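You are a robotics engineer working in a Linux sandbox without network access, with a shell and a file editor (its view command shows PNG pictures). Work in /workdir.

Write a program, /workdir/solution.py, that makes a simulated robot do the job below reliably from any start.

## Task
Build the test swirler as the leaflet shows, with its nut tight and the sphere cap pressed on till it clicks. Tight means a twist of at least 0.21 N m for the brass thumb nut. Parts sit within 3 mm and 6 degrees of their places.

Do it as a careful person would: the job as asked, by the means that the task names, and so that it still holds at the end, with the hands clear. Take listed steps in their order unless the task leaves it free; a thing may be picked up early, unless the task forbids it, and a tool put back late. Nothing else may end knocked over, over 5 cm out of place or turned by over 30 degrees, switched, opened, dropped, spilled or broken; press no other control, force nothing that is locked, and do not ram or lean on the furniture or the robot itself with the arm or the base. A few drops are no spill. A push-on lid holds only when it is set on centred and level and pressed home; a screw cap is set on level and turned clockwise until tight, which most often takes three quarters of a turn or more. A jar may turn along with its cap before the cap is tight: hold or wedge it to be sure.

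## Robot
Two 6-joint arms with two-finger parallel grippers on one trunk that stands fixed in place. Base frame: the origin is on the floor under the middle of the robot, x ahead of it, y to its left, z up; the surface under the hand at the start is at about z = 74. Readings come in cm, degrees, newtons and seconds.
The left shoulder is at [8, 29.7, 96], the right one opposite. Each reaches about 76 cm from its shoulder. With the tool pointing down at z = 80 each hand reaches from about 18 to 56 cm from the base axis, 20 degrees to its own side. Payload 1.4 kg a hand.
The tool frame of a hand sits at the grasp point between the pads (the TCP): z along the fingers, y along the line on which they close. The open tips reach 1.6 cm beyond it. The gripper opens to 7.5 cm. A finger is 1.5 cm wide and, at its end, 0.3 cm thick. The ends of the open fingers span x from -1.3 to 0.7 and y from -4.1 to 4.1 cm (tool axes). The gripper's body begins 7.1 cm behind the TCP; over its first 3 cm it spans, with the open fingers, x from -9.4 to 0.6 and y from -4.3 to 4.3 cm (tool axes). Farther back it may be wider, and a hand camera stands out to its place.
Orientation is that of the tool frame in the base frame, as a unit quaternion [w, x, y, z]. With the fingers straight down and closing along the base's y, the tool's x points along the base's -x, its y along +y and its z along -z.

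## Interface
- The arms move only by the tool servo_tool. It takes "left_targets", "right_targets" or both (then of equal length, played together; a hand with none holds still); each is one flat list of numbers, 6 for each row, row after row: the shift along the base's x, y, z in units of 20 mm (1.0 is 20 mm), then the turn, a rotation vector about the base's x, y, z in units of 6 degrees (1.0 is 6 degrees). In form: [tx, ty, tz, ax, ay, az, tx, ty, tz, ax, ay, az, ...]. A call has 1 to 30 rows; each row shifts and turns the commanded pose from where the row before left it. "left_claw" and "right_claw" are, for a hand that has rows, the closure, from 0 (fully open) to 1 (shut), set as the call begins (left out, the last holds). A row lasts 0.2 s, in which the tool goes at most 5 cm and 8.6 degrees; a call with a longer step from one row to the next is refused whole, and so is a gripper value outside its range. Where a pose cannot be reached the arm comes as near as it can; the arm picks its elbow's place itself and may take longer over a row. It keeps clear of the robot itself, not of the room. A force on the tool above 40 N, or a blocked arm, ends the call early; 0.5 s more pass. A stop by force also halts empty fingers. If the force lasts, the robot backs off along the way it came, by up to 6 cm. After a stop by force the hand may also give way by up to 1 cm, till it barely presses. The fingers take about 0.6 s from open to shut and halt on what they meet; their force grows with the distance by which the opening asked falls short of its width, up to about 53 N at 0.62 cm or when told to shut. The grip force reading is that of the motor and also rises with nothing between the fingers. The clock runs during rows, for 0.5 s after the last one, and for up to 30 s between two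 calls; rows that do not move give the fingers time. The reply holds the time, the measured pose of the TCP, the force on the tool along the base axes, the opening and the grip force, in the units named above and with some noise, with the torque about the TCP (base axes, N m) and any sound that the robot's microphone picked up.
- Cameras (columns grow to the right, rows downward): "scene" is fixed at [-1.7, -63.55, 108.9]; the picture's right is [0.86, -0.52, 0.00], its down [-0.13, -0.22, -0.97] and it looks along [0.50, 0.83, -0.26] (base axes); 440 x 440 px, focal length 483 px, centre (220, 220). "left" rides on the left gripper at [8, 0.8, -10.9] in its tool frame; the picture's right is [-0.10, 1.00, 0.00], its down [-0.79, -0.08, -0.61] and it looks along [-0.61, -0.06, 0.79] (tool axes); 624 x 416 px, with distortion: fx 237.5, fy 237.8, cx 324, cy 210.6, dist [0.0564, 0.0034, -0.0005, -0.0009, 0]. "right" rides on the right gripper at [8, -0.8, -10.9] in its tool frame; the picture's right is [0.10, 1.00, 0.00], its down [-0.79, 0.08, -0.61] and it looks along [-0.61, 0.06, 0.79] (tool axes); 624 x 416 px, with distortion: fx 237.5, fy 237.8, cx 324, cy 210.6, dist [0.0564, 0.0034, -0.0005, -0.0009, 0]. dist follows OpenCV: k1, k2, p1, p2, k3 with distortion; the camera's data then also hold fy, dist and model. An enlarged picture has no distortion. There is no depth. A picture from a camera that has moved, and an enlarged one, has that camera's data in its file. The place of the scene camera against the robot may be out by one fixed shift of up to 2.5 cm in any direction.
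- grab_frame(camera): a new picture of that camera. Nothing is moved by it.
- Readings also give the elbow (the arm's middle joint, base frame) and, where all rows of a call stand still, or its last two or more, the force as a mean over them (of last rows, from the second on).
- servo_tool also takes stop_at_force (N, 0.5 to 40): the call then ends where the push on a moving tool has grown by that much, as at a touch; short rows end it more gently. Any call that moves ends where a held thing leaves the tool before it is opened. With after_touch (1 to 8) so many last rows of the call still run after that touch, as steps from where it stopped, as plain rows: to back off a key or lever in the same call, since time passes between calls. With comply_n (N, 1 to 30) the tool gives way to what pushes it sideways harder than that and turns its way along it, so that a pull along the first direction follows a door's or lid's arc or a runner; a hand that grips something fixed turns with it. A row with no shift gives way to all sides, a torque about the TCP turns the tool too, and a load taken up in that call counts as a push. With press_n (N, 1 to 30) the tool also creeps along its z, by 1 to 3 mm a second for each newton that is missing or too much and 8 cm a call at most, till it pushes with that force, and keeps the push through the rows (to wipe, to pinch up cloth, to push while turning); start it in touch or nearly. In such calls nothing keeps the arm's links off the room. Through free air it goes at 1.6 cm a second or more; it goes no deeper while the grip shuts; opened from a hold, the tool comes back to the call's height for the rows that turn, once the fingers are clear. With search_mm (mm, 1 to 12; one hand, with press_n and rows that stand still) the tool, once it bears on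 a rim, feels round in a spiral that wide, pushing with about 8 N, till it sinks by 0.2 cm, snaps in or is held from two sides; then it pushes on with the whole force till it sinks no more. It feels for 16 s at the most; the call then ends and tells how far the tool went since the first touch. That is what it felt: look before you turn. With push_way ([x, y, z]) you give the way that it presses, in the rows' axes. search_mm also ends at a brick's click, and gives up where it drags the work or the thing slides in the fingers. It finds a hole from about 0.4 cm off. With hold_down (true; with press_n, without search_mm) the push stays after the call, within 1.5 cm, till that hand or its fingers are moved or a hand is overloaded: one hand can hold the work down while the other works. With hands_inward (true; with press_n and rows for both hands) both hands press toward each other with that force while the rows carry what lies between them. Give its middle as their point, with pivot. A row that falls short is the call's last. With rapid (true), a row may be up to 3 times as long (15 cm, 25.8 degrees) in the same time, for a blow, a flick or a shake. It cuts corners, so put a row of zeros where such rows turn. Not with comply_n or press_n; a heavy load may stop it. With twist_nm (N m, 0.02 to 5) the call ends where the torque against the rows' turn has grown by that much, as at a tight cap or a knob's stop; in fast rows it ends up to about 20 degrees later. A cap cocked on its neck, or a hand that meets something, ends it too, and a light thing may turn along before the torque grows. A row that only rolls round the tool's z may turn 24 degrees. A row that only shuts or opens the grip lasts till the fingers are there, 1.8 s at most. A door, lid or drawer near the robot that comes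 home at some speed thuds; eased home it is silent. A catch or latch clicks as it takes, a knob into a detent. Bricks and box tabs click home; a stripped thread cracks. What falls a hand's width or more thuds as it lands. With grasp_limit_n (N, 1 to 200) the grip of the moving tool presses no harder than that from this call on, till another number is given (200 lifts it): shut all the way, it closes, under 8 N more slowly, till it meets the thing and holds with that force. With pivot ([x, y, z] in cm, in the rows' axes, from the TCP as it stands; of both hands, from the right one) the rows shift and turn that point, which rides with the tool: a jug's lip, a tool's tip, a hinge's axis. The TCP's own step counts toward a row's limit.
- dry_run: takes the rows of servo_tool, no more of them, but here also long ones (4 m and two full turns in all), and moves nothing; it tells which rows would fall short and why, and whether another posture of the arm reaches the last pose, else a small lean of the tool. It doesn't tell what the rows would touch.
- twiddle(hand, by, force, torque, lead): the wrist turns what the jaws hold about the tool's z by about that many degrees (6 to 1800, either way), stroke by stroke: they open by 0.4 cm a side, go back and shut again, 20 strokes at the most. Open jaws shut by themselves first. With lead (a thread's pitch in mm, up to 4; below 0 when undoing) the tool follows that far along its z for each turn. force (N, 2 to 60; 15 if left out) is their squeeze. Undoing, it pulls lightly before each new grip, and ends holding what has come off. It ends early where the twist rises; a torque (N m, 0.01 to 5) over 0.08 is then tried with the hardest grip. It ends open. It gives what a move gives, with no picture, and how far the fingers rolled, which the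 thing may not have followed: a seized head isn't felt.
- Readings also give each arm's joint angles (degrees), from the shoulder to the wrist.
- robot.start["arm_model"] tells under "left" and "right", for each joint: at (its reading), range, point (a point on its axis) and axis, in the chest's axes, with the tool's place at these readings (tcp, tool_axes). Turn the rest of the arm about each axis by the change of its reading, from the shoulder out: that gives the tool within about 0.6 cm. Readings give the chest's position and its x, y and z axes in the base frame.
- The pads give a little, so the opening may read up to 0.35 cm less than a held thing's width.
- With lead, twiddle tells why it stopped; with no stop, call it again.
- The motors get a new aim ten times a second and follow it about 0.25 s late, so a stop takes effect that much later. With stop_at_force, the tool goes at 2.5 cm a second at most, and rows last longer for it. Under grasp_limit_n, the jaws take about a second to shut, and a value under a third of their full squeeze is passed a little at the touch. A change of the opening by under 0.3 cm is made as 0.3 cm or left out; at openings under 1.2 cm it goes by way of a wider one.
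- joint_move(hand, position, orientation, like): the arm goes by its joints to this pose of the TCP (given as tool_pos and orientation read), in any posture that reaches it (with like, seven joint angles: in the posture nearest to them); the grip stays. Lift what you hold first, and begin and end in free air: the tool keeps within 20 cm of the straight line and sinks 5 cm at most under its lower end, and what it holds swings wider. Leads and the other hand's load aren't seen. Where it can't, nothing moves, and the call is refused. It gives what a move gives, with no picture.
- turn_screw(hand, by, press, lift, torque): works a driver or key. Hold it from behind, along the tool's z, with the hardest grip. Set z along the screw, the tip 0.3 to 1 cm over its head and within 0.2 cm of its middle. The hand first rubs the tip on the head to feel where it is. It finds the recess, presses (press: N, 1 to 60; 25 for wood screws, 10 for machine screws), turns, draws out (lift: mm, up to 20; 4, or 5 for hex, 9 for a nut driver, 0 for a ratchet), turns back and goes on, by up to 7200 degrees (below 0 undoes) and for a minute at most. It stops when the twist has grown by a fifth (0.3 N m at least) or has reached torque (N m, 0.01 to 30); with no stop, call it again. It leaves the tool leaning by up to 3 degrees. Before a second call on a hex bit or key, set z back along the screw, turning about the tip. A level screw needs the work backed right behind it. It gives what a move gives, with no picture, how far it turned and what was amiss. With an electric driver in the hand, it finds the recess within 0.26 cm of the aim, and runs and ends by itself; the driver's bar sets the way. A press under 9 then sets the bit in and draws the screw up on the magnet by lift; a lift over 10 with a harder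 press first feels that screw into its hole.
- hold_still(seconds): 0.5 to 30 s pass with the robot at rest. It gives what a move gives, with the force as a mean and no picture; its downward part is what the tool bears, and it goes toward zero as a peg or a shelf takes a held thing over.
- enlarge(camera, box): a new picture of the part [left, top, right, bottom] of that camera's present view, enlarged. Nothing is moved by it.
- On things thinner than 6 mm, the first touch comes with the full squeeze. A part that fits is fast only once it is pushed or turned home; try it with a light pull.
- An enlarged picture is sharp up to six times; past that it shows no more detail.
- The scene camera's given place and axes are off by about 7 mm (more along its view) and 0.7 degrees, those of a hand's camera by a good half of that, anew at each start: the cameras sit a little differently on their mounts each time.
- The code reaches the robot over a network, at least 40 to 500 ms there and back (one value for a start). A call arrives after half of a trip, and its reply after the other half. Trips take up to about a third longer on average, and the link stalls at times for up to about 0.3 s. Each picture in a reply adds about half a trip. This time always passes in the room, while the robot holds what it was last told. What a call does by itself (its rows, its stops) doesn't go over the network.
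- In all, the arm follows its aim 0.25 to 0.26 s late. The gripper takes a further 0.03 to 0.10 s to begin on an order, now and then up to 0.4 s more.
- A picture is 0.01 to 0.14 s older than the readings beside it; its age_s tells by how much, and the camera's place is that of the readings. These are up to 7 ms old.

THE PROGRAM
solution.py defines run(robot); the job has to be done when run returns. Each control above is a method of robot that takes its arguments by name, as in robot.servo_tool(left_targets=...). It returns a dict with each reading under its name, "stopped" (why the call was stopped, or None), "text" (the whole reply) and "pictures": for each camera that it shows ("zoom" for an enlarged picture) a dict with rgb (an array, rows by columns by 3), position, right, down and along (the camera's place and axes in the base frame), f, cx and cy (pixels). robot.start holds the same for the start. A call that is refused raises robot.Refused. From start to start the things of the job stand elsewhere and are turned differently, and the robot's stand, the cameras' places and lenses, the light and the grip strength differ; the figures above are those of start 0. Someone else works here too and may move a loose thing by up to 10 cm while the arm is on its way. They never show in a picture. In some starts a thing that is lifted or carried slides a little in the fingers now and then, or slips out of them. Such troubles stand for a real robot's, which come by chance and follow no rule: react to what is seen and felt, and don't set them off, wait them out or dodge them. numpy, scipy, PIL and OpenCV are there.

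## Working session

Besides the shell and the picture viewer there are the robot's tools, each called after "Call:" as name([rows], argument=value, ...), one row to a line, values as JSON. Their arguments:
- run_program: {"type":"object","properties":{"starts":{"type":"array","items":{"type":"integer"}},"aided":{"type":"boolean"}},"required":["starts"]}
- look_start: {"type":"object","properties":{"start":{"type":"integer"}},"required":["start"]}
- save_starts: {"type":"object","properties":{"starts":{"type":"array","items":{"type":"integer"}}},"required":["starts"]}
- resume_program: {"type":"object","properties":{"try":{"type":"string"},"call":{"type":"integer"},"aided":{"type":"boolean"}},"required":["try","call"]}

Start 0 reads:
clock: 0.0
left_tool_pos: [29.69, 25.86, 96.0]
left_orientation: [-0.002, 0.001, 1.0, -0.003]
left_ft_force: [-0.2, 0.1, 0.1]
left_ft_torque: [0.02, -0.01, 0.0]
left_finger_gap: 7.5
left_finger_force: 0.0
left_joint angles: [8.2, 2.9, 0.0, 106.2, 71.0, 89.7, 8.1]
left_elbow: [9.31, 29.52, 122.39]
right_tool_pos: [27.18, -2.3, 95.89]
right_orientation: [0.0, -0.001, 1.0, -0.002]
right_ft_force: [0.4, -0.4, 0.5]
right_ft_torque: [-0.02, 0.01, 0.0]
right_finger_gap: 7.5
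right_finger_force: 0.0
right_joint angles: [47.3, 23.6, 0.0, 80.7, 75.8, 90.2, 47.2]
right_elbow: [14.5, -20.8, 120.22]
chest position: [-0.01, 0.01, 95.97]
chest axes: [[1.0, -0.0004, 0.0], [0.0004, 1.0, 0.0], [0.0, 0.0, 1.0]]
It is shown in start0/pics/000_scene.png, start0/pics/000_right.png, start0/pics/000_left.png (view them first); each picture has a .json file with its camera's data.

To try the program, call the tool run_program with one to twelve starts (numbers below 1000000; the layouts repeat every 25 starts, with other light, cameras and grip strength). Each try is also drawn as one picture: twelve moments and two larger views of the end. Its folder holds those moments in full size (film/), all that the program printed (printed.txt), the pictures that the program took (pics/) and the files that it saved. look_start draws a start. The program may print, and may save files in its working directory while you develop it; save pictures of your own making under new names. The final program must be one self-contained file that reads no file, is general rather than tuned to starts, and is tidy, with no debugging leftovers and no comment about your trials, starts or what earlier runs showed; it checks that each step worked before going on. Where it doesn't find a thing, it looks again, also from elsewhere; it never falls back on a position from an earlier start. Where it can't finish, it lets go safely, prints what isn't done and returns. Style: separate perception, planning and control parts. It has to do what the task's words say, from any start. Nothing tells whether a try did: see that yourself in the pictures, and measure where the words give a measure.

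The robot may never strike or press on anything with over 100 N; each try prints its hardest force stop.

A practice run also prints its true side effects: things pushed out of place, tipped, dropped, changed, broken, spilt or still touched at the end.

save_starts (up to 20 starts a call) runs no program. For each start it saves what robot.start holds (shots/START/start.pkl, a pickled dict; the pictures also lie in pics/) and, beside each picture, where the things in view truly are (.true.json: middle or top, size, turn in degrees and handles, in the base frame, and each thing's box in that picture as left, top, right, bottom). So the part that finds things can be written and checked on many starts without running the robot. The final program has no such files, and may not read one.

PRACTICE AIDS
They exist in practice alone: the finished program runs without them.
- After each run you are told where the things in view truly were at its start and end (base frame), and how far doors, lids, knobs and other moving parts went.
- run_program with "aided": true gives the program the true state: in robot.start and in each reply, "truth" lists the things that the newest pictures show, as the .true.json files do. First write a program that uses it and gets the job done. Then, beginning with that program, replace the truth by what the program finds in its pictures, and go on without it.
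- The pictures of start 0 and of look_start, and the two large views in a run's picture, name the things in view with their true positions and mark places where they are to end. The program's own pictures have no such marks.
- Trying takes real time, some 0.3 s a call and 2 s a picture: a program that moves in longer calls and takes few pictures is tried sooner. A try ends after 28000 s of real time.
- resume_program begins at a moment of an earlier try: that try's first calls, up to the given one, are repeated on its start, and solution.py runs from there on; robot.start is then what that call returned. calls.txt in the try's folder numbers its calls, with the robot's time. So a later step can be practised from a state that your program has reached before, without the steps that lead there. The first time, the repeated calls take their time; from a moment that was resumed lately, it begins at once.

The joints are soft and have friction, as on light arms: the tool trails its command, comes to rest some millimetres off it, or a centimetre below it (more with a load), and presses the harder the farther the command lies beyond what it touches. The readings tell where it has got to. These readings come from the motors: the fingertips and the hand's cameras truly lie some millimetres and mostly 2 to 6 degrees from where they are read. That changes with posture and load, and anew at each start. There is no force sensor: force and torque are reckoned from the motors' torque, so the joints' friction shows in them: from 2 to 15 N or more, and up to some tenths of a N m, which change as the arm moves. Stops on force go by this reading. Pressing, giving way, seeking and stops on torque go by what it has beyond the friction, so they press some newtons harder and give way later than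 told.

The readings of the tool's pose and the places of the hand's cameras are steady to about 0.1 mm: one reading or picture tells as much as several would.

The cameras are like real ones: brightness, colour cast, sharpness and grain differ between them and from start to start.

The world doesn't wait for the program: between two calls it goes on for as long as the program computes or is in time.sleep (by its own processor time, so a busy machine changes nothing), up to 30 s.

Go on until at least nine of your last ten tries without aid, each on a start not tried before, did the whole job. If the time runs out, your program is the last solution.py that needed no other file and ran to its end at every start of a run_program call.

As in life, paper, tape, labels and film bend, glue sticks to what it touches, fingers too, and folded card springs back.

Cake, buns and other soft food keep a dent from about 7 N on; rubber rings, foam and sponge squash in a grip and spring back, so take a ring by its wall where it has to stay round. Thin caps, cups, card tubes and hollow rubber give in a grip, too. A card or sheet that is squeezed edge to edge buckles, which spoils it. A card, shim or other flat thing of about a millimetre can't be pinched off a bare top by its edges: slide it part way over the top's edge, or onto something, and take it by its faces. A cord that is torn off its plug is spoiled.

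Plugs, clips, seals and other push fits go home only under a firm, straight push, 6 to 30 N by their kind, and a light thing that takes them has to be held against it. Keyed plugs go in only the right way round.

```bash
cd /workdir; ls -laR . | head -50; for f in start0/pics/*.json; do echo $f; cat $f; echo; done; nproc; free -g; python3 -V
```

```text
.:
total 16
drwxr-xr-x  4 agent agent 4096 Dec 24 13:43 .
drwxr-xr-x 22 root  root  4096 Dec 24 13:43 ..
drwxr-xr-x  2 agent agent 4096 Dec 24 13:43 pics
drwxr-xr-x  3 agent agent 4096 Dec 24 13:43 start0

./pics:
total 8
drwxr-xr-x 2 agent agent 4096 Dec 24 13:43 .
drwxr-xr-x 4 agent agent 4096 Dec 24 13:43 ..

./start0:
total 12
drwxr-xr-x 3 agent agent 4096 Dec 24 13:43 .
drwxr-xr-x 4 agent agent 4096 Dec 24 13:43 ..
drwxr-xr-x 2 agent agent 4096 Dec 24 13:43 pics

./start0/pics:
total 972
drwxr-xr-x 2 agent agent   4096 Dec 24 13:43 .
drwxr-xr-x 3 agent agent   4096 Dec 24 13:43 ..
-rw-r--r-- 1 agent agent    277 Jan  1  1970 000_left.json
-rw-r--r-- 1 agent agent 376523 Jan  1  1970 000_left.png
-rw-r--r-- 1 agent agent    272 Jan  1  1970 000_right.json
-rw-r--r-- 1 agent agent 336814 Jan  1  1970 000_right.png
-rw-r--r-- 1 agent agent    194 Jan  1  1970 000_scene.json
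-rw-r--r-- 1 agent agent 257330 Jan  1  1970 000_scene.png
start0/pics/000_left.json
{"position": [21.81, 26.59, 106.98], "right": [0.0978, 0.9952, -0.0065], "down": [0.7899, -0.0736, 0.6088], "along": [0.6054, -0.0647, -0.7933], "f": 237.5, "cx": 324.0, "cy": 210.6, "fy": 237.8, "dist": [0.0564, 0.0034, -0.0005, -0.0009, 0], "model": "radial", "age_s": 0.041}
start0/pics/000_right.json
{"position": [19.25, -3.07, 106.85], "right": [-0.1, 0.995, -0.0043], "down": [0.7872, 0.0817, 0.6114], "along": [0.6087, 0.0578, -0.7914], "f": 237.5, "cx": 324.0, "cy": 210.6, "fy": 237.8, "dist": [0.0564, 0.0034, -0.0005, -0.0009, 0], "model": "radial", "age_s": 0.039}
start0/pics/000_scene.json
{"position": [-1.7, -63.55, 108.9], "right": [0.8566, -0.5159, 0.0], "down": [-0.1347, -0.2237, -0.9653], "along": [0.498, 0.8269, -0.2611], "f": 482.9, "cx": 220.0, "cy": 220.0, "age_s": 0.021}
2
               total        used        free      shared  buff/cache   available
Mem:               3           0           3           0           0           3
Swap:              0           0           0
Python 3.13.15
```

View /workdir/start0/pics/000_scene.png

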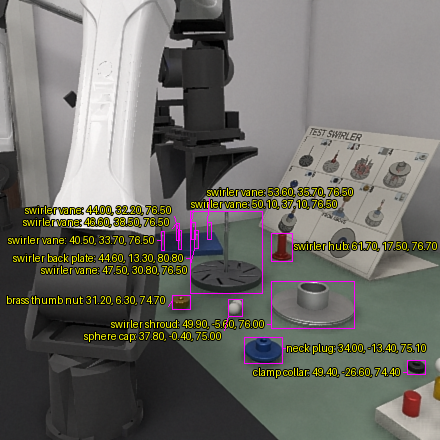

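View /workdir/start0/pics/000_right.png

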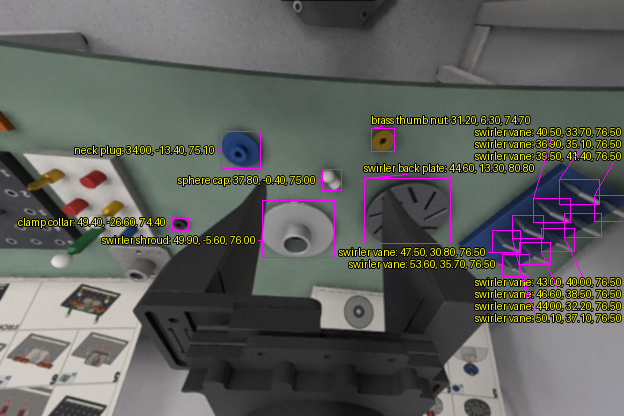

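View /workdir/start0/pics/000_left.png

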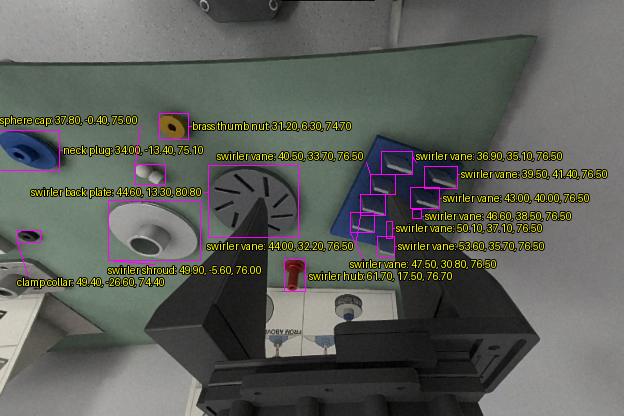

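Call:
save_starts(starts=[0,1,2,3,4,5,6,7,8,9,10,11])

```text
shots/0: start.pkl, pics/000_scene.true.json, pics/000_right.true.json, pics/000_left.true.json
shots/1: start.pkl, pics/000_scene.true.json, pics/000_right.true.json, pics/000_left.true.json
shots/2: start.pkl, pics/000_scene.true.json, pics/000_right.true.json, pics/000_left.true.json
shots/3: start.pkl, pics/000_scene.true.json, pics/000_right.true.json, pics/000_left.true.json
shots/4: start.pkl, pics/000_scene.true.json, pics/000_right.true.json, pics/000_left.true.json
shots/5: start.pkl, pics/000_scene.true.json, pics/000_right.true.json, pics/000_left.true.json
shots/6: start.pkl, pics/000_scene.true.json, pics/000_right.true.json, pics/000_left.true.json
shots/7: start.pkl, pics/000_scene.true.json, pics/000_right.true.json, pics/000_left.true.json
shots/8: start.pkl, pics/000_scene.true.json, pics/000_right.true.json, pics/000_left.true.json
shots/9: start.pkl, pics/000_scene.true.json, pics/000_right.true.json, pics/000_left.true.json
shots/10: start.pkl, pics/000_scene.true.json, pics/000_right.true.json, pics/000_left.true.json
shots/11: start.pkl, pics/000_scene.true.json, pics/000_right.true.json, pics/000_left.true.json
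```

```bash
cd /workdir; cat > solution.py <<'EOF'
import pickle, numpy as np
from PIL import Image
def run(robot):
    s = robot.start
    print({k:(v if k not in('pictures',) else list(v)) for k,v in s.items()})
    print([m for m in dir(robot) if not m.startswith('_')])
    r = robot.enlarge(camera='scene', box=[260,110,440,290])
    print(r['text'])
    r = robot.enlarge(camera='scene', box=[290,125,370,205])
    r = robot.enlarge(camera='scene', box=[350,125,430,205])
    r = robot.enlarge(camera='scene', box=[270,180,350,260])
    r = robot.enlarge(camera='scene', box=[330,190,410,270])
    r = robot.enlarge(camera='scene', box=[160,190,300,330])
    r = robot.enlarge(camera='left', box=[330,120,470,260])
    r = robot.enlarge(camera='left', box=[190,150,310,270])
EOF
```

```text
(no output)
```

Call:
run_program(starts=[0], aided=true)

```text
start 0: the program ran to its end; ended at 4 s after 8 calls; force stops 0; side effects: none; picture: runs/002_start0/film.png
truly, at the start (base frame, cm): swirler back plate middle [44.6, 13.3, 80.8], turned -177.0 degrees; swirler vane middle [39.5, 41.4, 76.5], turned -112.0 degrees; swirler vane middle [36.9, 35.1, 76.5], turned -112.0 degrees; swirler vane middle [43.0, 40.0, 76.5], turned -112.0 degrees; swirler vane middle [40.5, 33.7, 76.5], turned -112.0 degrees; swirler vane middle [46.6, 38.5, 76.5], turned -112.0 degrees; swirler vane middle [44.0, 32.2, 76.5], turned -112.0 degrees; swirler vane middle [50.1, 37.1, 76.5], turned -112.0 degrees; swirler vane middle [47.5, 30.8, 76.5], turned -112.0 degrees; swirler vane middle [53.6, 35.7, 76.5], turned -112.0 degrees; swirler hub middle [61.7, 17.5, 76.7], turned 96.0 degrees; swirler shroud middle [49.9, -5.6, 76.0], turned 76.0 degrees; neck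 plug middle [34.0, -13.4, 75.1], turned 98.0 degrees; clamp collar middle [49.4, -26.6, 74.4], turned 89.0 degrees; brass thumb nut middle [31.2, 6.3, 74.7], turned -164.0 degrees; sphere cap middle [37.8, -0.4, 75.0], turned 42.0 degrees
truly, at the end (base frame, cm): swirler back plate middle [44.6, 13.3, 80.8], turned -177.0 degrees; swirler vane middle [39.5, 41.4, 76.5], turned -112.0 degrees; swirler vane middle [36.9, 35.1, 76.5], turned -112.0 degrees; swirler vane middle [43.0, 40.0, 76.5], turned -112.0 degrees; swirler vane middle [40.5, 33.7, 76.5], turned -112.0 degrees; swirler vane middle [46.6, 38.5, 76.5], turned -112.0 degrees; swirler vane middle [44.0, 32.2, 76.5], turned -112.0 degrees; swirler vane middle [50.1, 37.1, 76.5], turned -112.0 degrees; swirler vane middle [47.5, 30.8, 76.5], turned -112.0 degrees; swirler vane middle [53.6, 35.7, 76.5], turned -112.0 degrees; swirler hub middle [61.7, 17.5, 76.7], turned 96.0 degrees; swirler shroud middle [49.9, -5.6, 76.0], turned 76.0 degrees; neck plug middle [34.0, -13.4, 75.1], turned 98.0 degrees; clamp collar middle [49.4, -26.6, 74.4], turned 89.0 degrees; brass thumb nut middle [31.2, 6.3, 74.7], turned -164.0 degrees; sphere cap middle [37.8, -0.4, 75.0], turned 42.0 degrees
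], 'yaw': -112.0, 'tilt': 0, 'foot_top_z': [74.4, 78.6]}, {'name': 'swirler vane', 'centre': [53.6, 35.7, 76.5], 'size': [3.6, 0.5, 4.2], 'yaw': -112.0, 'tilt': 0, 'foot_top_z': [74.4, 78.6]}, {'name': 'swirler hub', 'centre': [61.7, 17.5, 76.7], 'size': [4.4, 4.4, 5.4], 'yaw': 96.0, 'tilt': 0, 'foot_top_z': [74.0, 79.4]}, {'name': 'swirler shroud', 'centre': [49.9, -5.6, 76.0], 'size': [13.7, 13.7, 4.0], 'yaw': 76.0, 'tilt': 0, 'foot_top_z': [74.0, 78.0]}, {'name': 'neck plug', 'centre': [34.0, -13.4, 75.1], 'size': [5.2, 5.2, 2.3], 'yaw': 98.0, 'tilt': 0, 'foot_top_z': [74.0, 76.3]}, {'name': 'clamp collar', 'centre': [49.4, -26.6, 74.4], 'size': [2.2, 2.2, 0.8], 'yaw': 89.0, 'tilt': 0, 'foot_top_z': [74.0, 74.8]}, {'name': 'brass thumb nut', 'centre': [31.2, 6.3, 74.7], 'size': [3.0, 3.0, 1.5], 'yaw': -164.0, 'tilt': 0, 'foot_top_z': [74.0, 75.5]}, {'name': 'sphere cap', 'centre': [37.8, -0.4, 75.0], 'size': [2.0, 2.0, 3.2], 'yaw': 42.0, 'tilt': 87, 'foot_top_z': [73.9, 76.0]}], 'pictures': ['scene', 'right', 'left'], 'arm_model': {'left': {'at': [8.17, 2.93, 0.0, 106.23, 71.03, 89.66, 8.13], 'range': [[-148.0, 173.0], [-88.0, 118.0], [0.0, 0.0], [2.0, 175.0], [-88.0, 88.0], [2.0, 178.0], [-118.0, 118.0]], 'point': [[6.0, 30.0, -4.09], [7.98, 29.71, 0.0], [7.98, 29.71, 0.0], [9.32, 29.52, 26.37], [34.17, 25.95, 23.99], [38.06, 25.4, 16.58], [34.13, 25.94, 13.06]], 'axis': [[0.0, 0.0, -1.0], [0.1422, 0.9898, 0.0], [0.0, 0.0, 0.0], [0.1422, 0.9898, 0.0], [0.1422, 0.9898, 0.0], [0.9898, -0.1422, -0.0034], [0.0042, 0.0053, 1.0]], 'slides': [False, False, False, False, False, False, False], 'tcp': [29.68, 25.87, -0.02], 'tool_axes': [[-1.0, 0.0008, 0.0042], [0.0007, 1.0, -0.0053], [-0.0042, -0.0053, -1.0]]}, 'right': {'at': [47.35, 23.63, 0.0, 80.7, 75.82, 90.16, 47.24], 'range':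 [[-148.0, 173.0], [-88.0, 118.0], [0.0, 0.0], [2.0, 175.0], [-88.0, 88.0], [2.0, 178.0], [-118.0, 118.0]], 'point': [[6.0, -30.0, -4.09], [7.35, -28.53, 0.0], [7.35, -28.53, 0.0], [14.52, -20.75, 24.19], [31.61, -2.19, 23.94], [34.28, 0.69, 16.53], [31.6, -2.22, 13.01]], 'axis': [[0.0, 0.0, 1.0], [-0.7355, 0.6776, 0.0], [0.0, 0.0, 0.0], [-0.7355, 0.6776, 0.0], [-0.7355, 0.6776, 0.0], [-0.6776, -0.7355, 0.0026], [0.0002, -0.0038, -1.0]], 'slides': [False, False, False, False, False, False, False], 'tcp': [27.2, -2.28, -0.09], 'tool_axes': [[-1.0, -0.0018, -0.0002], [-0.0018, 1.0, -0.0038], [0.0002, -0.0038, -1.0]]}}}
['Refused', 'start']
2.44 times; it has an f, cx and cy of its own
```

```bash
cd /workdir; ls -R runs | head -60; cat shots/0/pics/000_left.true.json | head -c 3500; echo; cat runs/002_start0/calls.txt; head -c 1500 runs/002_start0/printed.txt
```

```text
runs:
002_start0

runs/002_start0:
calls.txt
film
film.png
pics
printed.txt
solution.py

runs/002_start0/film:
00_0s.png
01_0s.png
02_0s.png
03_0s.png
04_0s.png
05_0s.png
06_4s.png
07_4s.png
08_4s.png
09_4s.png
10_4s.png
11_4s.png

runs/002_start0/pics:
000_left.json
000_left.png
000_right.json
000_right.png
000_scene.json
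000_scene.png
001_zoom.json
001_zoom.png
002_zoom.json
002_zoom.png
003_zoom.json
003_zoom.png
004_zoom.json
004_zoom.png
005_zoom.json
005_zoom.png
006_zoom.json
006_zoom.png
007_zoom.json
007_zoom.png
008_zoom.json
008_zoom.png
{"time_s": 0.0, "things": [{"name": "swirler back plate", "centre": [44.6, 13.3, 80.8], "size": [14.0, 14.0, 13.6], "yaw": -177.0, "tilt": 0, "foot_top_z": [74.0, 87.5], "box": [208, 165, 298, 237]}, {"name": "swirler vane", "centre": [39.5, 41.4, 76.5], "size": [3.6, 0.5, 4.2], "yaw": -112.0, "tilt": 0, "foot_top_z": [74.4, 78.6], "box": [424, 166, 457, 188]}, {"name": "swirler vane", "centre": [36.9, 35.1, 76.5], "size": [3.6, 0.5, 4.2], "yaw": -112.0, "tilt": 0, "foot_top_z": [74.4, 78.6], "box": [381, 151, 412, 174]}, {"name": "swirler vane", "centre": [43.0, 40.0, 76.5], "size": [3.6, 0.5, 4.2], "yaw": -112.0, "tilt": 0, "foot_top_z": [74.4, 78.6], "box": [410, 187, 439, 208]}, {"name": "swirler vane", "centre": [40.5, 33.7, 76.5], "size": [3.6, 0.5, 4.2], "yaw": -112.0, "tilt": 0, "foot_top_z": [74.4, 78.6], "box": [370, 174, 395, 194]}, {"name": "swirler vane", "centre": [46.6, 38.5, 76.5], "size": [3.6, 0.5, 4.2], "yaw": -112.0, "tilt": 0, "foot_top_z": [74.4, 78.6], "box": [412, 209, 421, 218]}, {"name": "swirler vane", "centre": [44.0, 32.2, 76.5], "size": [3.6, 0.5, 4.2], "yaw": -112.0, "tilt": 0, "foot_top_z": [74.4, 78.6], "box": [360, 194, 385, 215]}, {"name": "swirler vane", "centre": [50.1, 37.1, 76.5], "size": [3.6, 0.5, 4.2], "yaw": -112.0, "tilt": 0, "foot_top_z": [74.4, 78.6], "box": [386, 221, 392, 238]}, {"name": "swirler vane", "centre": [47.5, 30.8, 76.5], "size": [3.6, 0.5, 4.2], "yaw": -112.0, "tilt": 0, "foot_top_z": [74.4, 78.6], "box": [350, 212, 374, 232]}, {"name": "swirler vane", "centre": [53.6, 35.7, 76.5], "size":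 [3.6, 0.5, 4.2], "yaw": -112.0, "tilt": 0, "foot_top_z": [74.4, 78.6], "box": [377, 236, 394, 256]}, {"name": "swirler hub", "centre": [61.7, 17.5, 76.7], "size": [4.4, 4.4, 5.4], "yaw": 96.0, "tilt": 0, "foot_top_z": [74.0, 79.4], "box": [284, 259, 305, 291]}, {"name": "swirler shroud", "centre": [49.9, -5.6, 76.0], "size": [13.7, 13.7, 4.0], "yaw": 76.0, "tilt": 0, "foot_top_z": [74.0, 78.0], "box": [108, 200, 200, 260]}, {"name": "neck plug", "centre": [34.0, -13.4, 75.1], "size": [5.2, 5.2, 2.3], "yaw": 98.0, "tilt": 0, "foot_top_z": [74.0, 76.3], "box": [-2, 130, 59, 170]}, {"name": "clamp collar", "centre": [49.4, -26.6, 74.4], "size": [2.2, 2.2, 0.8], "yaw": 89.0, "tilt": 0, "foot_top_z": [74.0, 74.8], "box": [17, 230, 40, 242]}, {"name": "brass thumb nut", "centre": [31.2, 6.3, 74.7], "size": [3.0, 3.0, 1.5], "yaw": -164.0, "tilt": 0, "foot_top_z": [74.0, 75.5], "box": [159, 113, 188, 139]}, {"name": "sphere cap", "centre": [37.8, -0.4, 75.0], "size": [2.0, 2.0, 3.2], "yaw": 42.0, "tilt": 87, "foot_top_z": [73.9, 76.0], "box": [135, 164, 165, 184]}]}
1 0.2 s enlarge
2 0.7 s enlarge
3 1.2 s enlarge
4 1.8 s enlarge
5 2.3 s enlarge
6 2.8 s enlarge
7 3.3 s enlarge
8 3.8 s enlarge
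{'stopped': None, 'text': 'clock: 0.0\nleft_tool_pos: [29.69, 25.86, 96.0]\nleft_orientation: [-0.002, 0.001, 1.0, -0.003]\nleft_ft_force: [-0.2, 0.1, 0.1]\nleft_ft_torque: [0.02, -0.01, 0.0]\nleft_finger_gap: 7.5\nleft_finger_force: 0.0\nleft_joint angles: [8.2, 2.9, 0.0, 106.2, 71.0, 89.7, 8.1]\nleft_elbow: [9.31, 29.52, 122.39]\nright_tool_pos: [27.18, -2.3, 95.89]\nright_orientation: [0.0, -0.001, 1.0, -0.002]\nright_ft_force: [0.4, -0.4, 0.5]\nright_ft_torque: [-0.02, 0.01, 0.0]\nright_finger_gap: 7.5\nright_finger_force: 0.0\nright_joint angles: [47.3, 23.6, 0.0, 80.7, 75.8, 90.2, 47.2]\nright_elbow: [14.5, -20.8, 120.22]\nchest position: [-0.01, 0.01, 95.97]\nchest axes: [[1.0, -0.0004, 0.0], [0.0004, 1.0, 0.0], [0.0, 0.0, 1.0]]', 'clock': 0.0, 'left_tool_pos': [29.69, 25.86, 96.0], 'left_orientation': [-0.002, 0.001, 1.0, -0.003], 'left_ft_force': [-0.2, 0.1, 0.1], 'left_ft_torque': [0.02, -0.01, 0.0], 'left_finger_gap': 7.5, 'left_finger_force': 0.0, 'left_joint angles': [8.2, 2.9, 0.0, 106.2, 71.0, 89.7, 8.1], 'left_elbow': [9.31, 29.52, 122.39], 'right_tool_pos': [27.18, -2.3, 95.89], 'right_orientation': [0.0, -0.001, 1.0, -0.002], 'right_ft_force': [0.4, -0.4, 0.5], 'right_ft_torque': [-0.02, 0.01, 0.0], 'right_finger_gap': 7.5, 'right_finger_force': 0.0, 'right_joint angles': [47.3, 23.6, 0.0, 80.7, 75.8, 90.2, 47.2], 'right_elbow': [14.5, -20.8, 120.22], 'chest position': [-0.01, 0.01, 95.97], 'chest axes': [[1.0, -0.0004, 0.0], [0.0004, 1.0, 0.0], [0.0, 0.0, 1
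```

View /workdir/runs/002_start0/pics/001_zoom.png

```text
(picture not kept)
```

```bash
cd /workdir; python3 -c "
from PIL import Image
ims=[Image.open(f'runs/002_start0/pics/00{i}_zoom.png') for i in range(2,9)]
print([i.size for i in ims])
m=Image.new('RGB',(880,880))
for k,i in enumerate(ims[:4]): m.paste(i,(440*(k%2),440*(k//2)))
m=m.resize((1320,1320),Image.LANCZOS)
m.save('/tmp/a.png')
m=Image.new('RGB',(sum(i.size[0] for i in ims[4:]),max(i.size[1] for i in ims[4:])))
x=0
for i in ims[4:]: m.paste(i,(x,0)); x+=i.size[0]
m.save('/tmp/b.png')
"
```

```text
[(440, 440), (440, 440), (440, 440), (440, 440), (440, 440), (624, 414), (624, 414)]
```

View /tmp/a.png

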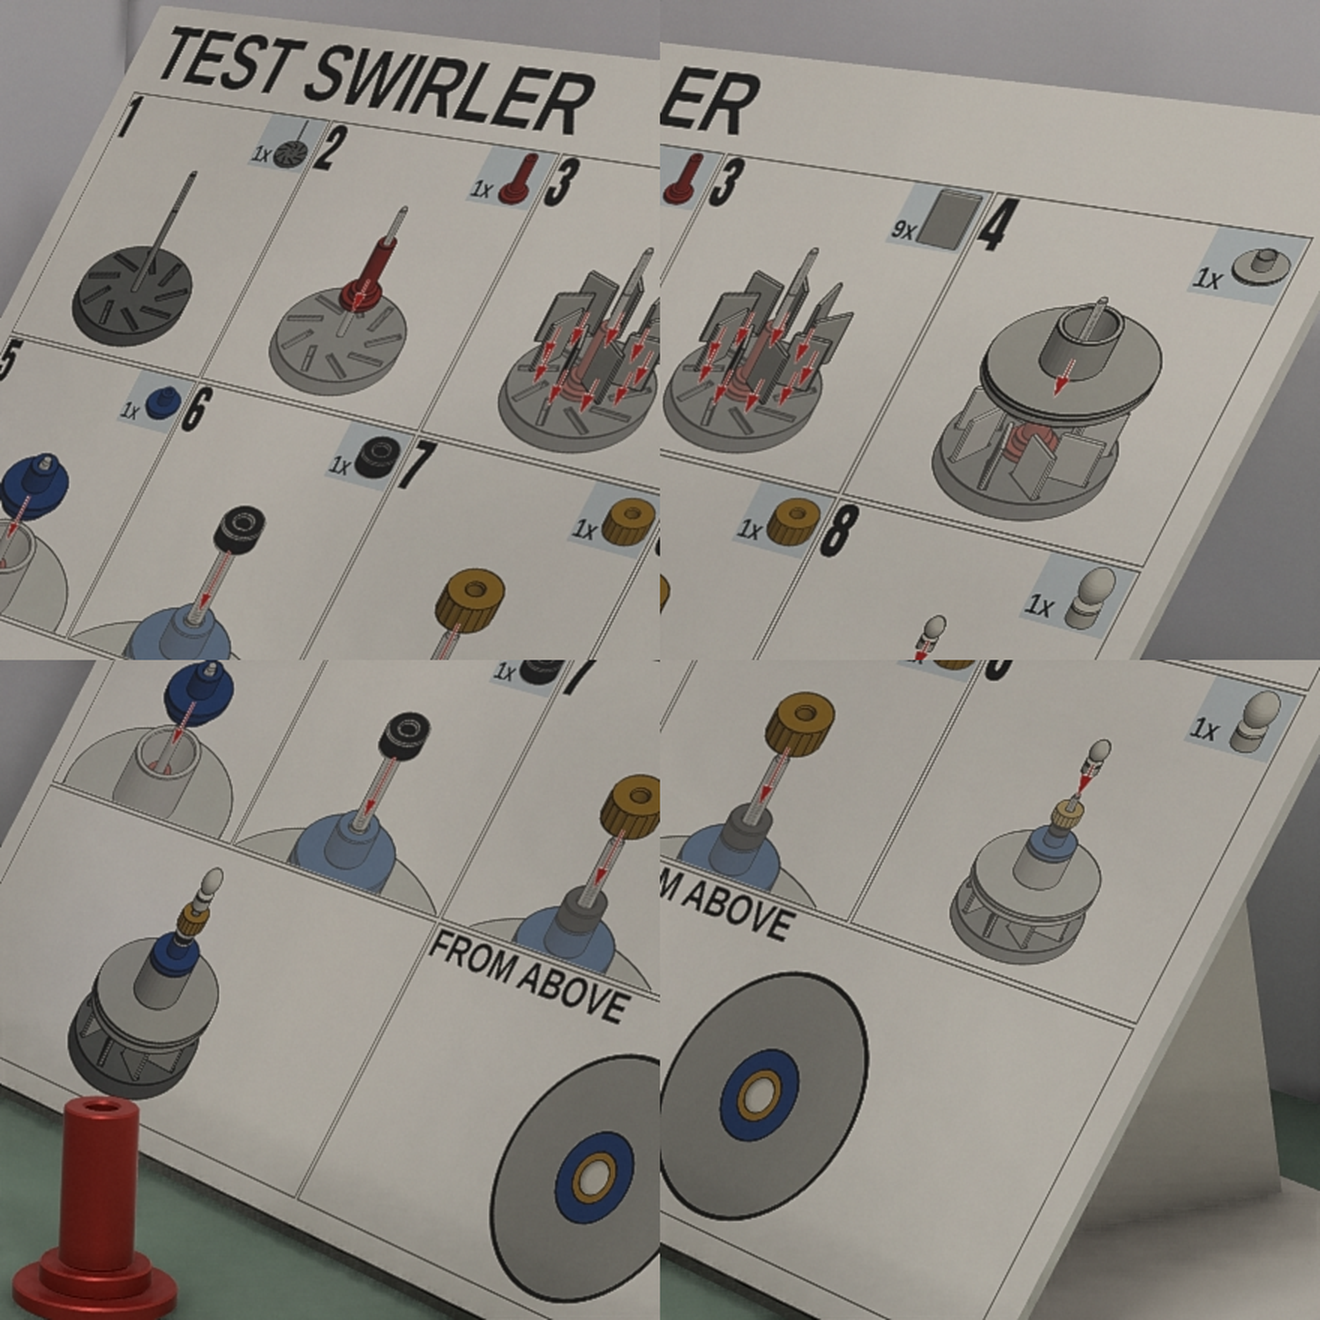

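View /tmp/b.png

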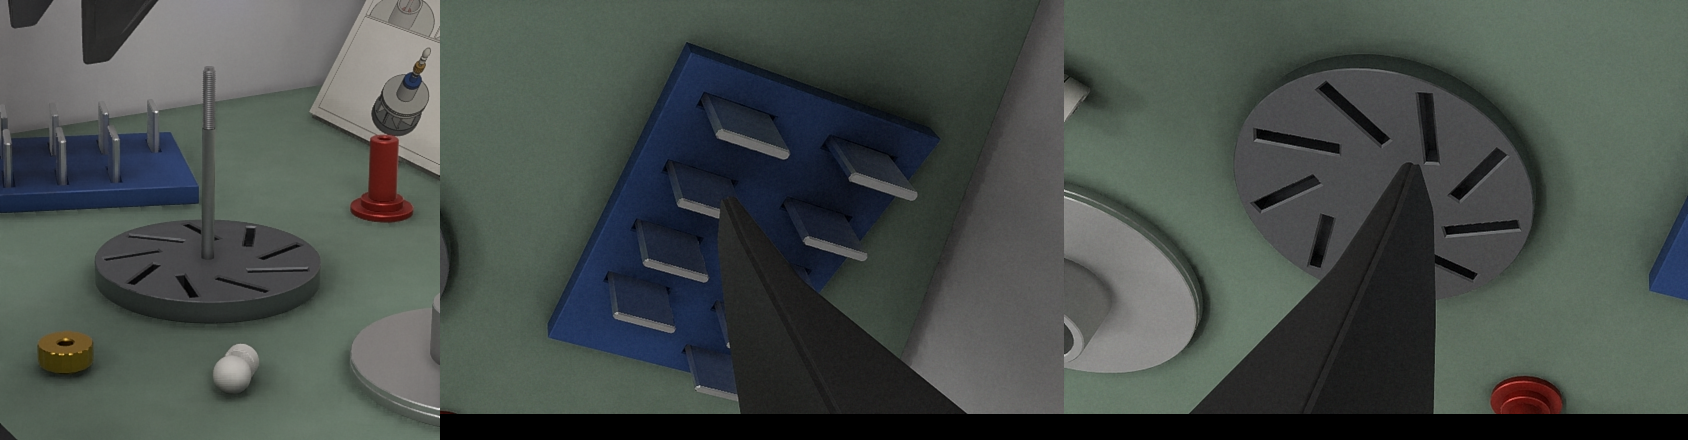

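```bash
cd /workdir; cat > /tmp/lay.py <<'EOF'
import json,glob,pickle,sys
import numpy as np
for s in map(int,sys.argv[1:]):
    th={}
    for c in ('scene','left','right'):
        for t in json.load(open(f'shots/{s}/pics/000_{c}.true.json'))['things']:
            th[(t['name'],tuple(t['centre']))]=t
    st=pickle.load(open(f'shots/{s}/start.pkl','rb'))
    print('start',s,'L',st['left_tool_pos'],'R',st['right_tool_pos'],'chest',st['chest position'],'scene',np.round(st['pictures']['scene']['position'],1))
    v=[t for t in th.values() if t['name']=='swirler vane']
    if v: print('   vanes',len(v),np.mean([t['centre'] for t in v],0).round(1),v[0]['size'],set(t['yaw'] for t in v),v[0]['foot_top_z'])
    print('   '+'; '.join(f"{t['name'].split()[-1]} {t['centre']} {t['size']} y{t['yaw']:.0f} t{t['tilt']}" for t in sorted(th.values(),key=lambda t:t['name']) if t['name']!='swirler vane'))
EOF
python3 /tmp/lay.py 0 1 2 3 4 5 6 7 8 9 10 11
python3 -c "
from PIL import Image
m=Image.new('RGB',(440*4,440*3))
for s in range(12): m.paste(Image.open(f'shots/{s}/pics/000_scene.png'),(440*(s%4),440*(s//4)))
m.save('/tmp/a.png')
"
```

```text
start 0 L [29.69, 25.86, 96.0] R [27.18, -2.3, 95.89] chest [-0.01, 0.01, 95.97] scene [ -1.7 -63.6 108.9]
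   vanes 9 [44.6 36.1 76.5] [3.6, 0.5, 4.2] {-112.0} [74.4, 78.6]
   nut [31.2, 6.3, 74.7] [3.0, 3.0, 1.5] y-164 t0; collar [49.4, -26.6, 74.4] [2.2, 2.2, 0.8] y89 t0; plug [34.0, -13.4, 75.1] [5.2, 5.2, 2.3] y98 t0; cap [37.8, -0.4, 75.0] [2.0, 2.0, 3.2] y42 t87; plate [44.6, 13.3, 80.8] [14.0, 14.0, 13.6] y-177 t0; hub [61.7, 17.5, 76.7] [4.4, 4.4, 5.4] y96 t0; shroud [49.9, -5.6, 76.0] [13.7, 13.7, 4.0] y76 t0
start 1 L [30.34, 44.63, 95.88] R [31.6, -34.87, 95.34] chest [-0.01, 0.01, 96.0] scene [ -4.9 -44.1 155.1]
   vanes 9 [51.5 47.1 76.5] [3.6, 0.5, 4.2] {-75.0} [74.4, 78.6]
   nut [62.5, 20.5, 74.7] [3.0, 3.0, 1.5] y170 t0; collar [37.6, 11.0, 74.4] [2.2, 2.2, 0.8] y160 t0; plug [31.0, 2.3, 75.1] [5.2, 5.2, 2.3] y79 t0; cap [38.8, 1.0, 75.0] [2.0, 2.0, 3.2] y38 t87; plate [49.8, 22.4, 80.8] [14.0, 14.0, 13.6] y-99 t0; hub [31.1, 14.7, 76.7] [4.4, 4.4, 5.4] y67 t0; shroud [55.1, 1.0, 76.0] [13.7, 13.7, 4.0] y-138 t0
start 2 L [33.56, 39.65, 95.99] R [27.23, -2.08, 95.92] chest [-0.01, 0.01, 96.03] scene [ 15.4  -5.4 170.6]
   vanes 9 [38.5 35.8 76.5] [3.6, 0.5, 4.2] {-108.0} [74.4, 78.6]
   nut [31.1, -7.2, 74.7] [3.0, 3.0, 1.5] y-8 t0; collar [28.5, 1.7, 74.4] [2.2, 2.2, 0.8] y149 t0; plug [30.2, 11.0, 75.1] [5.2, 5.2, 2.3] y114 t0; cap [39.7, -17.3, 75.0] [2.0, 2.0, 3.2] y171 t87; plate [45.4, 12.8, 80.8] [14.0, 14.0, 13.6] y-75 t0; hub [60.9, 34.1, 76.7] [4.4, 4.4, 5.4] y101 t0; shroud [54.5, -10.1, 76.0] [13.7, 13.7, 4.0] y24 t0
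start 3 L [28.7, 27.08, 95.99] R [27.12, -2.54, 95.96] chest [0.0, -0.01, 96.01] scene [   6.1 -124.4  166.5]
   vanes 9 [48.2 35.1 76.5] [3.6, 0.5, 4.2] {-117.0} [74.4, 78.6]
   nut [35.9, -20.7, 74.7] [3.0, 3.0, 1.5] y-1 t0; collar [62.1, -2.6, 74.4] [2.2, 2.2, 0.8] y129 t0; plug [34.4, 10.8, 75.1] [5.2, 5.2, 2.3] y79 t0; cap [35.6, -5.0, 75.0] [2.0, 2.0, 3.2] y-29 t87; plate [56.0, 13.5, 80.8] [14.0, 14.0, 13.6] y110 t0; hub [32.4, 23.7, 76.7] [4.4, 4.4, 5.4] y-63 t0; shroud [47.8, -7.7, 76.0] [13.7, 13.7, 4.0] y-178 t0
start 4 L [31.84, 28.07, 96.01] R [27.25, -2.88, 95.93] chest [-0.02, -0.0, 95.99] scene [ 20.  -58.6 142.8]
   vanes 9 [53.2 35.1 76.5] [3.6, 0.5, 4.2] {-108.0} [74.4, 78.6]
   nut [35.8, 21.4, 74.7] [3.0, 3.0, 1.5] y154 t0; collar [28.7, 16.5, 74.4] [2.2, 2.2, 0.8] y-171 t0; plug [33.8, 3.6, 75.1] [5.2, 5.2, 2.3] y-165 t0; cap [35.2, -25.0, 75.0] [2.0, 2.0, 3.2] y97 t87; plate [51.2, 10.0, 80.8] [14.0, 14.0, 13.6] y-155 t0; hub [34.4, 39.3, 76.7] [4.4, 4.4, 5.4] y6 t0; shroud [49.4, -16.1, 76.0] [13.7, 13.7, 4.0] y52 t0
start 5 L [31.72, 23.41, 95.99] R [27.22, -0.97, 95.95] chest [-0.0, -0.01, 96.01] scene [ 43.7 -55.6 139.9]
   vanes 9 [50.5 31.6 76.5] [3.6, 0.5, 4.2] {-91.0} [74.4, 78.6]
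   nut [44.7, -15.8, 74.7] [3.0, 3.0, 1.5] y92 t0; collar [46.0, 2.0, 74.4] [2.2, 2.2, 0.8] y-101 t0; plug [37.8, -7.8, 75.1] [5.2, 5.2, 2.3] y139 t0; cap [41.5, 2.5, 75.0] [2.0, 2.0, 3.2] y-123 t87; plate [58.6, 9.3, 80.8] [14.0, 14.0, 13.6] y-174 t0; hub [39.5, 12.3, 76.7] [4.4, 4.4, 5.4] y-174 t0; shroud [59.1, -8.5, 76.0] [13.7, 13.7, 4.0] y-78 t0
start 6 L [27.7, 18.71, 101.19] R [27.18, -2.84, 98.36] chest [0.02, -0.03, 95.99] scene [ 33.2 -53.1 145.3]
   vanes 9 [51.6 32.2 76.5] [3.6, 0.5, 4.2] {-91.0} [74.4, 78.6]
   nut [32.6, -20.0, 74.7] [3.0, 3.0, 1.5] y100 t0; collar [38.2, 12.9, 74.4] [2.2, 2.2, 0.8] y92 t0; plug [43.1, -19.7, 75.1] [5.2, 5.2, 2.3] y-134 t0; cap [57.0, -19.6, 75.0] [2.0, 2.0, 3.2] y47 t87; plate [53.9, 12.3, 80.8] [14.0, 14.0, 13.6] y152 t0; hub [36.5, 37.3, 76.7] [4.4, 4.4, 5.4] y-69 t0; shroud [48.0, -7.2, 76.0] [13.7, 13.7, 4.0] y-92 t0
start 7 L [32.79, 21.78, 95.93] R [26.57, -6.34, 95.97] chest [0.0, 0.01, 96.0] scene [ 29.5 -52.5 149.1]
   vanes 9 [44.4 24.5 76.5] [3.6, 0.5, 4.2] {-97.0} [74.4, 78.6]
   nut [40.5, -24.0, 74.7] [3.0, 3.0, 1.5] y31 t0; collar [36.8, -2.3, 74.4] [2.2, 2.2, 0.8] y139 t0; plug [70.3, 23.8, 75.1] [5.2, 5.2, 2.3] y-174 t0; cap [46.4, -25.2, 75.0] [2.0, 2.0, 3.2] y-175 t87; plate [48.4, 5.0, 80.8] [14.0, 14.0, 13.6] y-78 t0; hub [64.9, 36.5, 76.7] [4.4, 4.4, 5.4] y45 t0; shroud [48.3, -12.9, 76.0] [13.7, 13.7, 4.0] y6 t0
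start 8 L [31.02, 24.23, 95.94] R [27.13, -2.42, 96.01] chest [-0.01, -0.01, 95.99] scene [  9.3 -91.2 150.6]
   vanes 9 [52.1 27.5 76.5] [3.6, 0.5, 4.2] {-95.0} [74.4, 78.6]
   nut [31.1, 7.1, 74.7] [3.0, 3.0, 1.5] y-154 t0; collar [53.3, -9.5, 74.4] [2.2, 2.2, 0.8] y34 t0; plug [32.6, 17.8, 75.1] [5.2, 5.2, 2.3] y135 t0; cap [37.2, 2.4, 75.0] [2.0, 2.0, 3.2] y76 t87; plate [49.9, 7.2, 80.8] [14.0, 14.0, 13.6] y87 t0; hub [37.9, 31.3, 76.7] [4.4, 4.4, 5.4] y37 t0; shroud [39.3, -15.8, 76.0] [13.7, 13.7, 4.0] y36 t0
start 9 L [30.24, 25.25, 95.98] R [27.06, -3.89, 99.99] chest [0.01, -0.01, 96.01] scene [ 14.3 -81.2 169.5]
   vanes 9 [54.9 28.4 76.5] [3.6, 0.5, 4.2] {-104.0} [74.4, 78.6]
   nut [47.8, -11.1, 74.7] [3.0, 3.0, 1.5] y-103 t0; collar [41.4, -8.0, 74.4] [2.2, 2.2, 0.8] y-151 t0; plug [37.9, 8.6, 75.1] [5.2, 5.2, 2.3] y-127 t0; cap [39.4, -20.1, 75.0] [2.0, 2.0, 3.2] y-55 t87; plate [62.5, 8.6, 80.8] [14.0, 14.0, 13.6] y-2 t0; hub [50.2, 12.2, 76.7] [4.4, 4.4, 5.4] y122 t0; shroud [54.5, -22.9, 76.0] [13.7, 13.7, 4.0] y-97 t0
start 10 L [27.49, 28.47, 95.96] R [27.2, -1.17, 95.89] chest [-0.01, 0.0, 96.01] scene [ 25.5   5.2 176. ]
   vanes 9 [53.7 31.3 76.5] [3.6, 0.5, 4.2] {-88.0} [74.4, 78.6]
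   nut [41.3, 5.1, 74.7] [3.0, 3.0, 1.5] y64 t0; collar [34.5, -3.5, 74.4] [2.2, 2.2, 0.8] y68 t0; plug [34.5, 13.5, 75.1] [5.2, 5.2, 2.3] y5 t0; cap [45.8, 12.0, 75.0] [2.0, 2.0, 3.2] y100 t87; plate [60.7, 12.6, 80.8] [14.0, 14.0, 13.6] y-9 t0; hub [38.7, 26.2, 76.7] [4.4, 4.4, 5.4] y-31 t0; shroud [52.7, -5.9, 76.0] [13.7, 13.7, 4.0] y3 t0
start 11 L [28.67, 27.19, 98.52] R [27.06, 2.84, 95.8] chest [0.0, 0.01, 95.99] scene [ 32.6  35.4 169. ]
   vanes 9 [46.4 31.8 76.5] [3.6, 0.5, 4.2] {-89.0} [74.4, 78.6]
   nut [30.8, 19.6, 74.7] [3.0, 3.0, 1.5] y-147 t0; collar [28.9, -3.1, 74.4] [2.2, 2.2, 0.8] y71 t0; plug [31.0, 3.0, 75.1] [5.2, 5.2, 2.3] y-15 t0; cap [41.4, 14.8, 75.0] [2.0, 2.0, 3.2] y-175 t87; plate [53.2, 13.6, 80.8] [14.0, 14.0, 13.6] y-100 t0; hub [31.6, 39.3, 76.7] [4.4, 4.4, 5.4] y-33 t0; shroud [47.6, -7.3, 76.0] [13.7, 13.7, 4.0] y-127 t0
```

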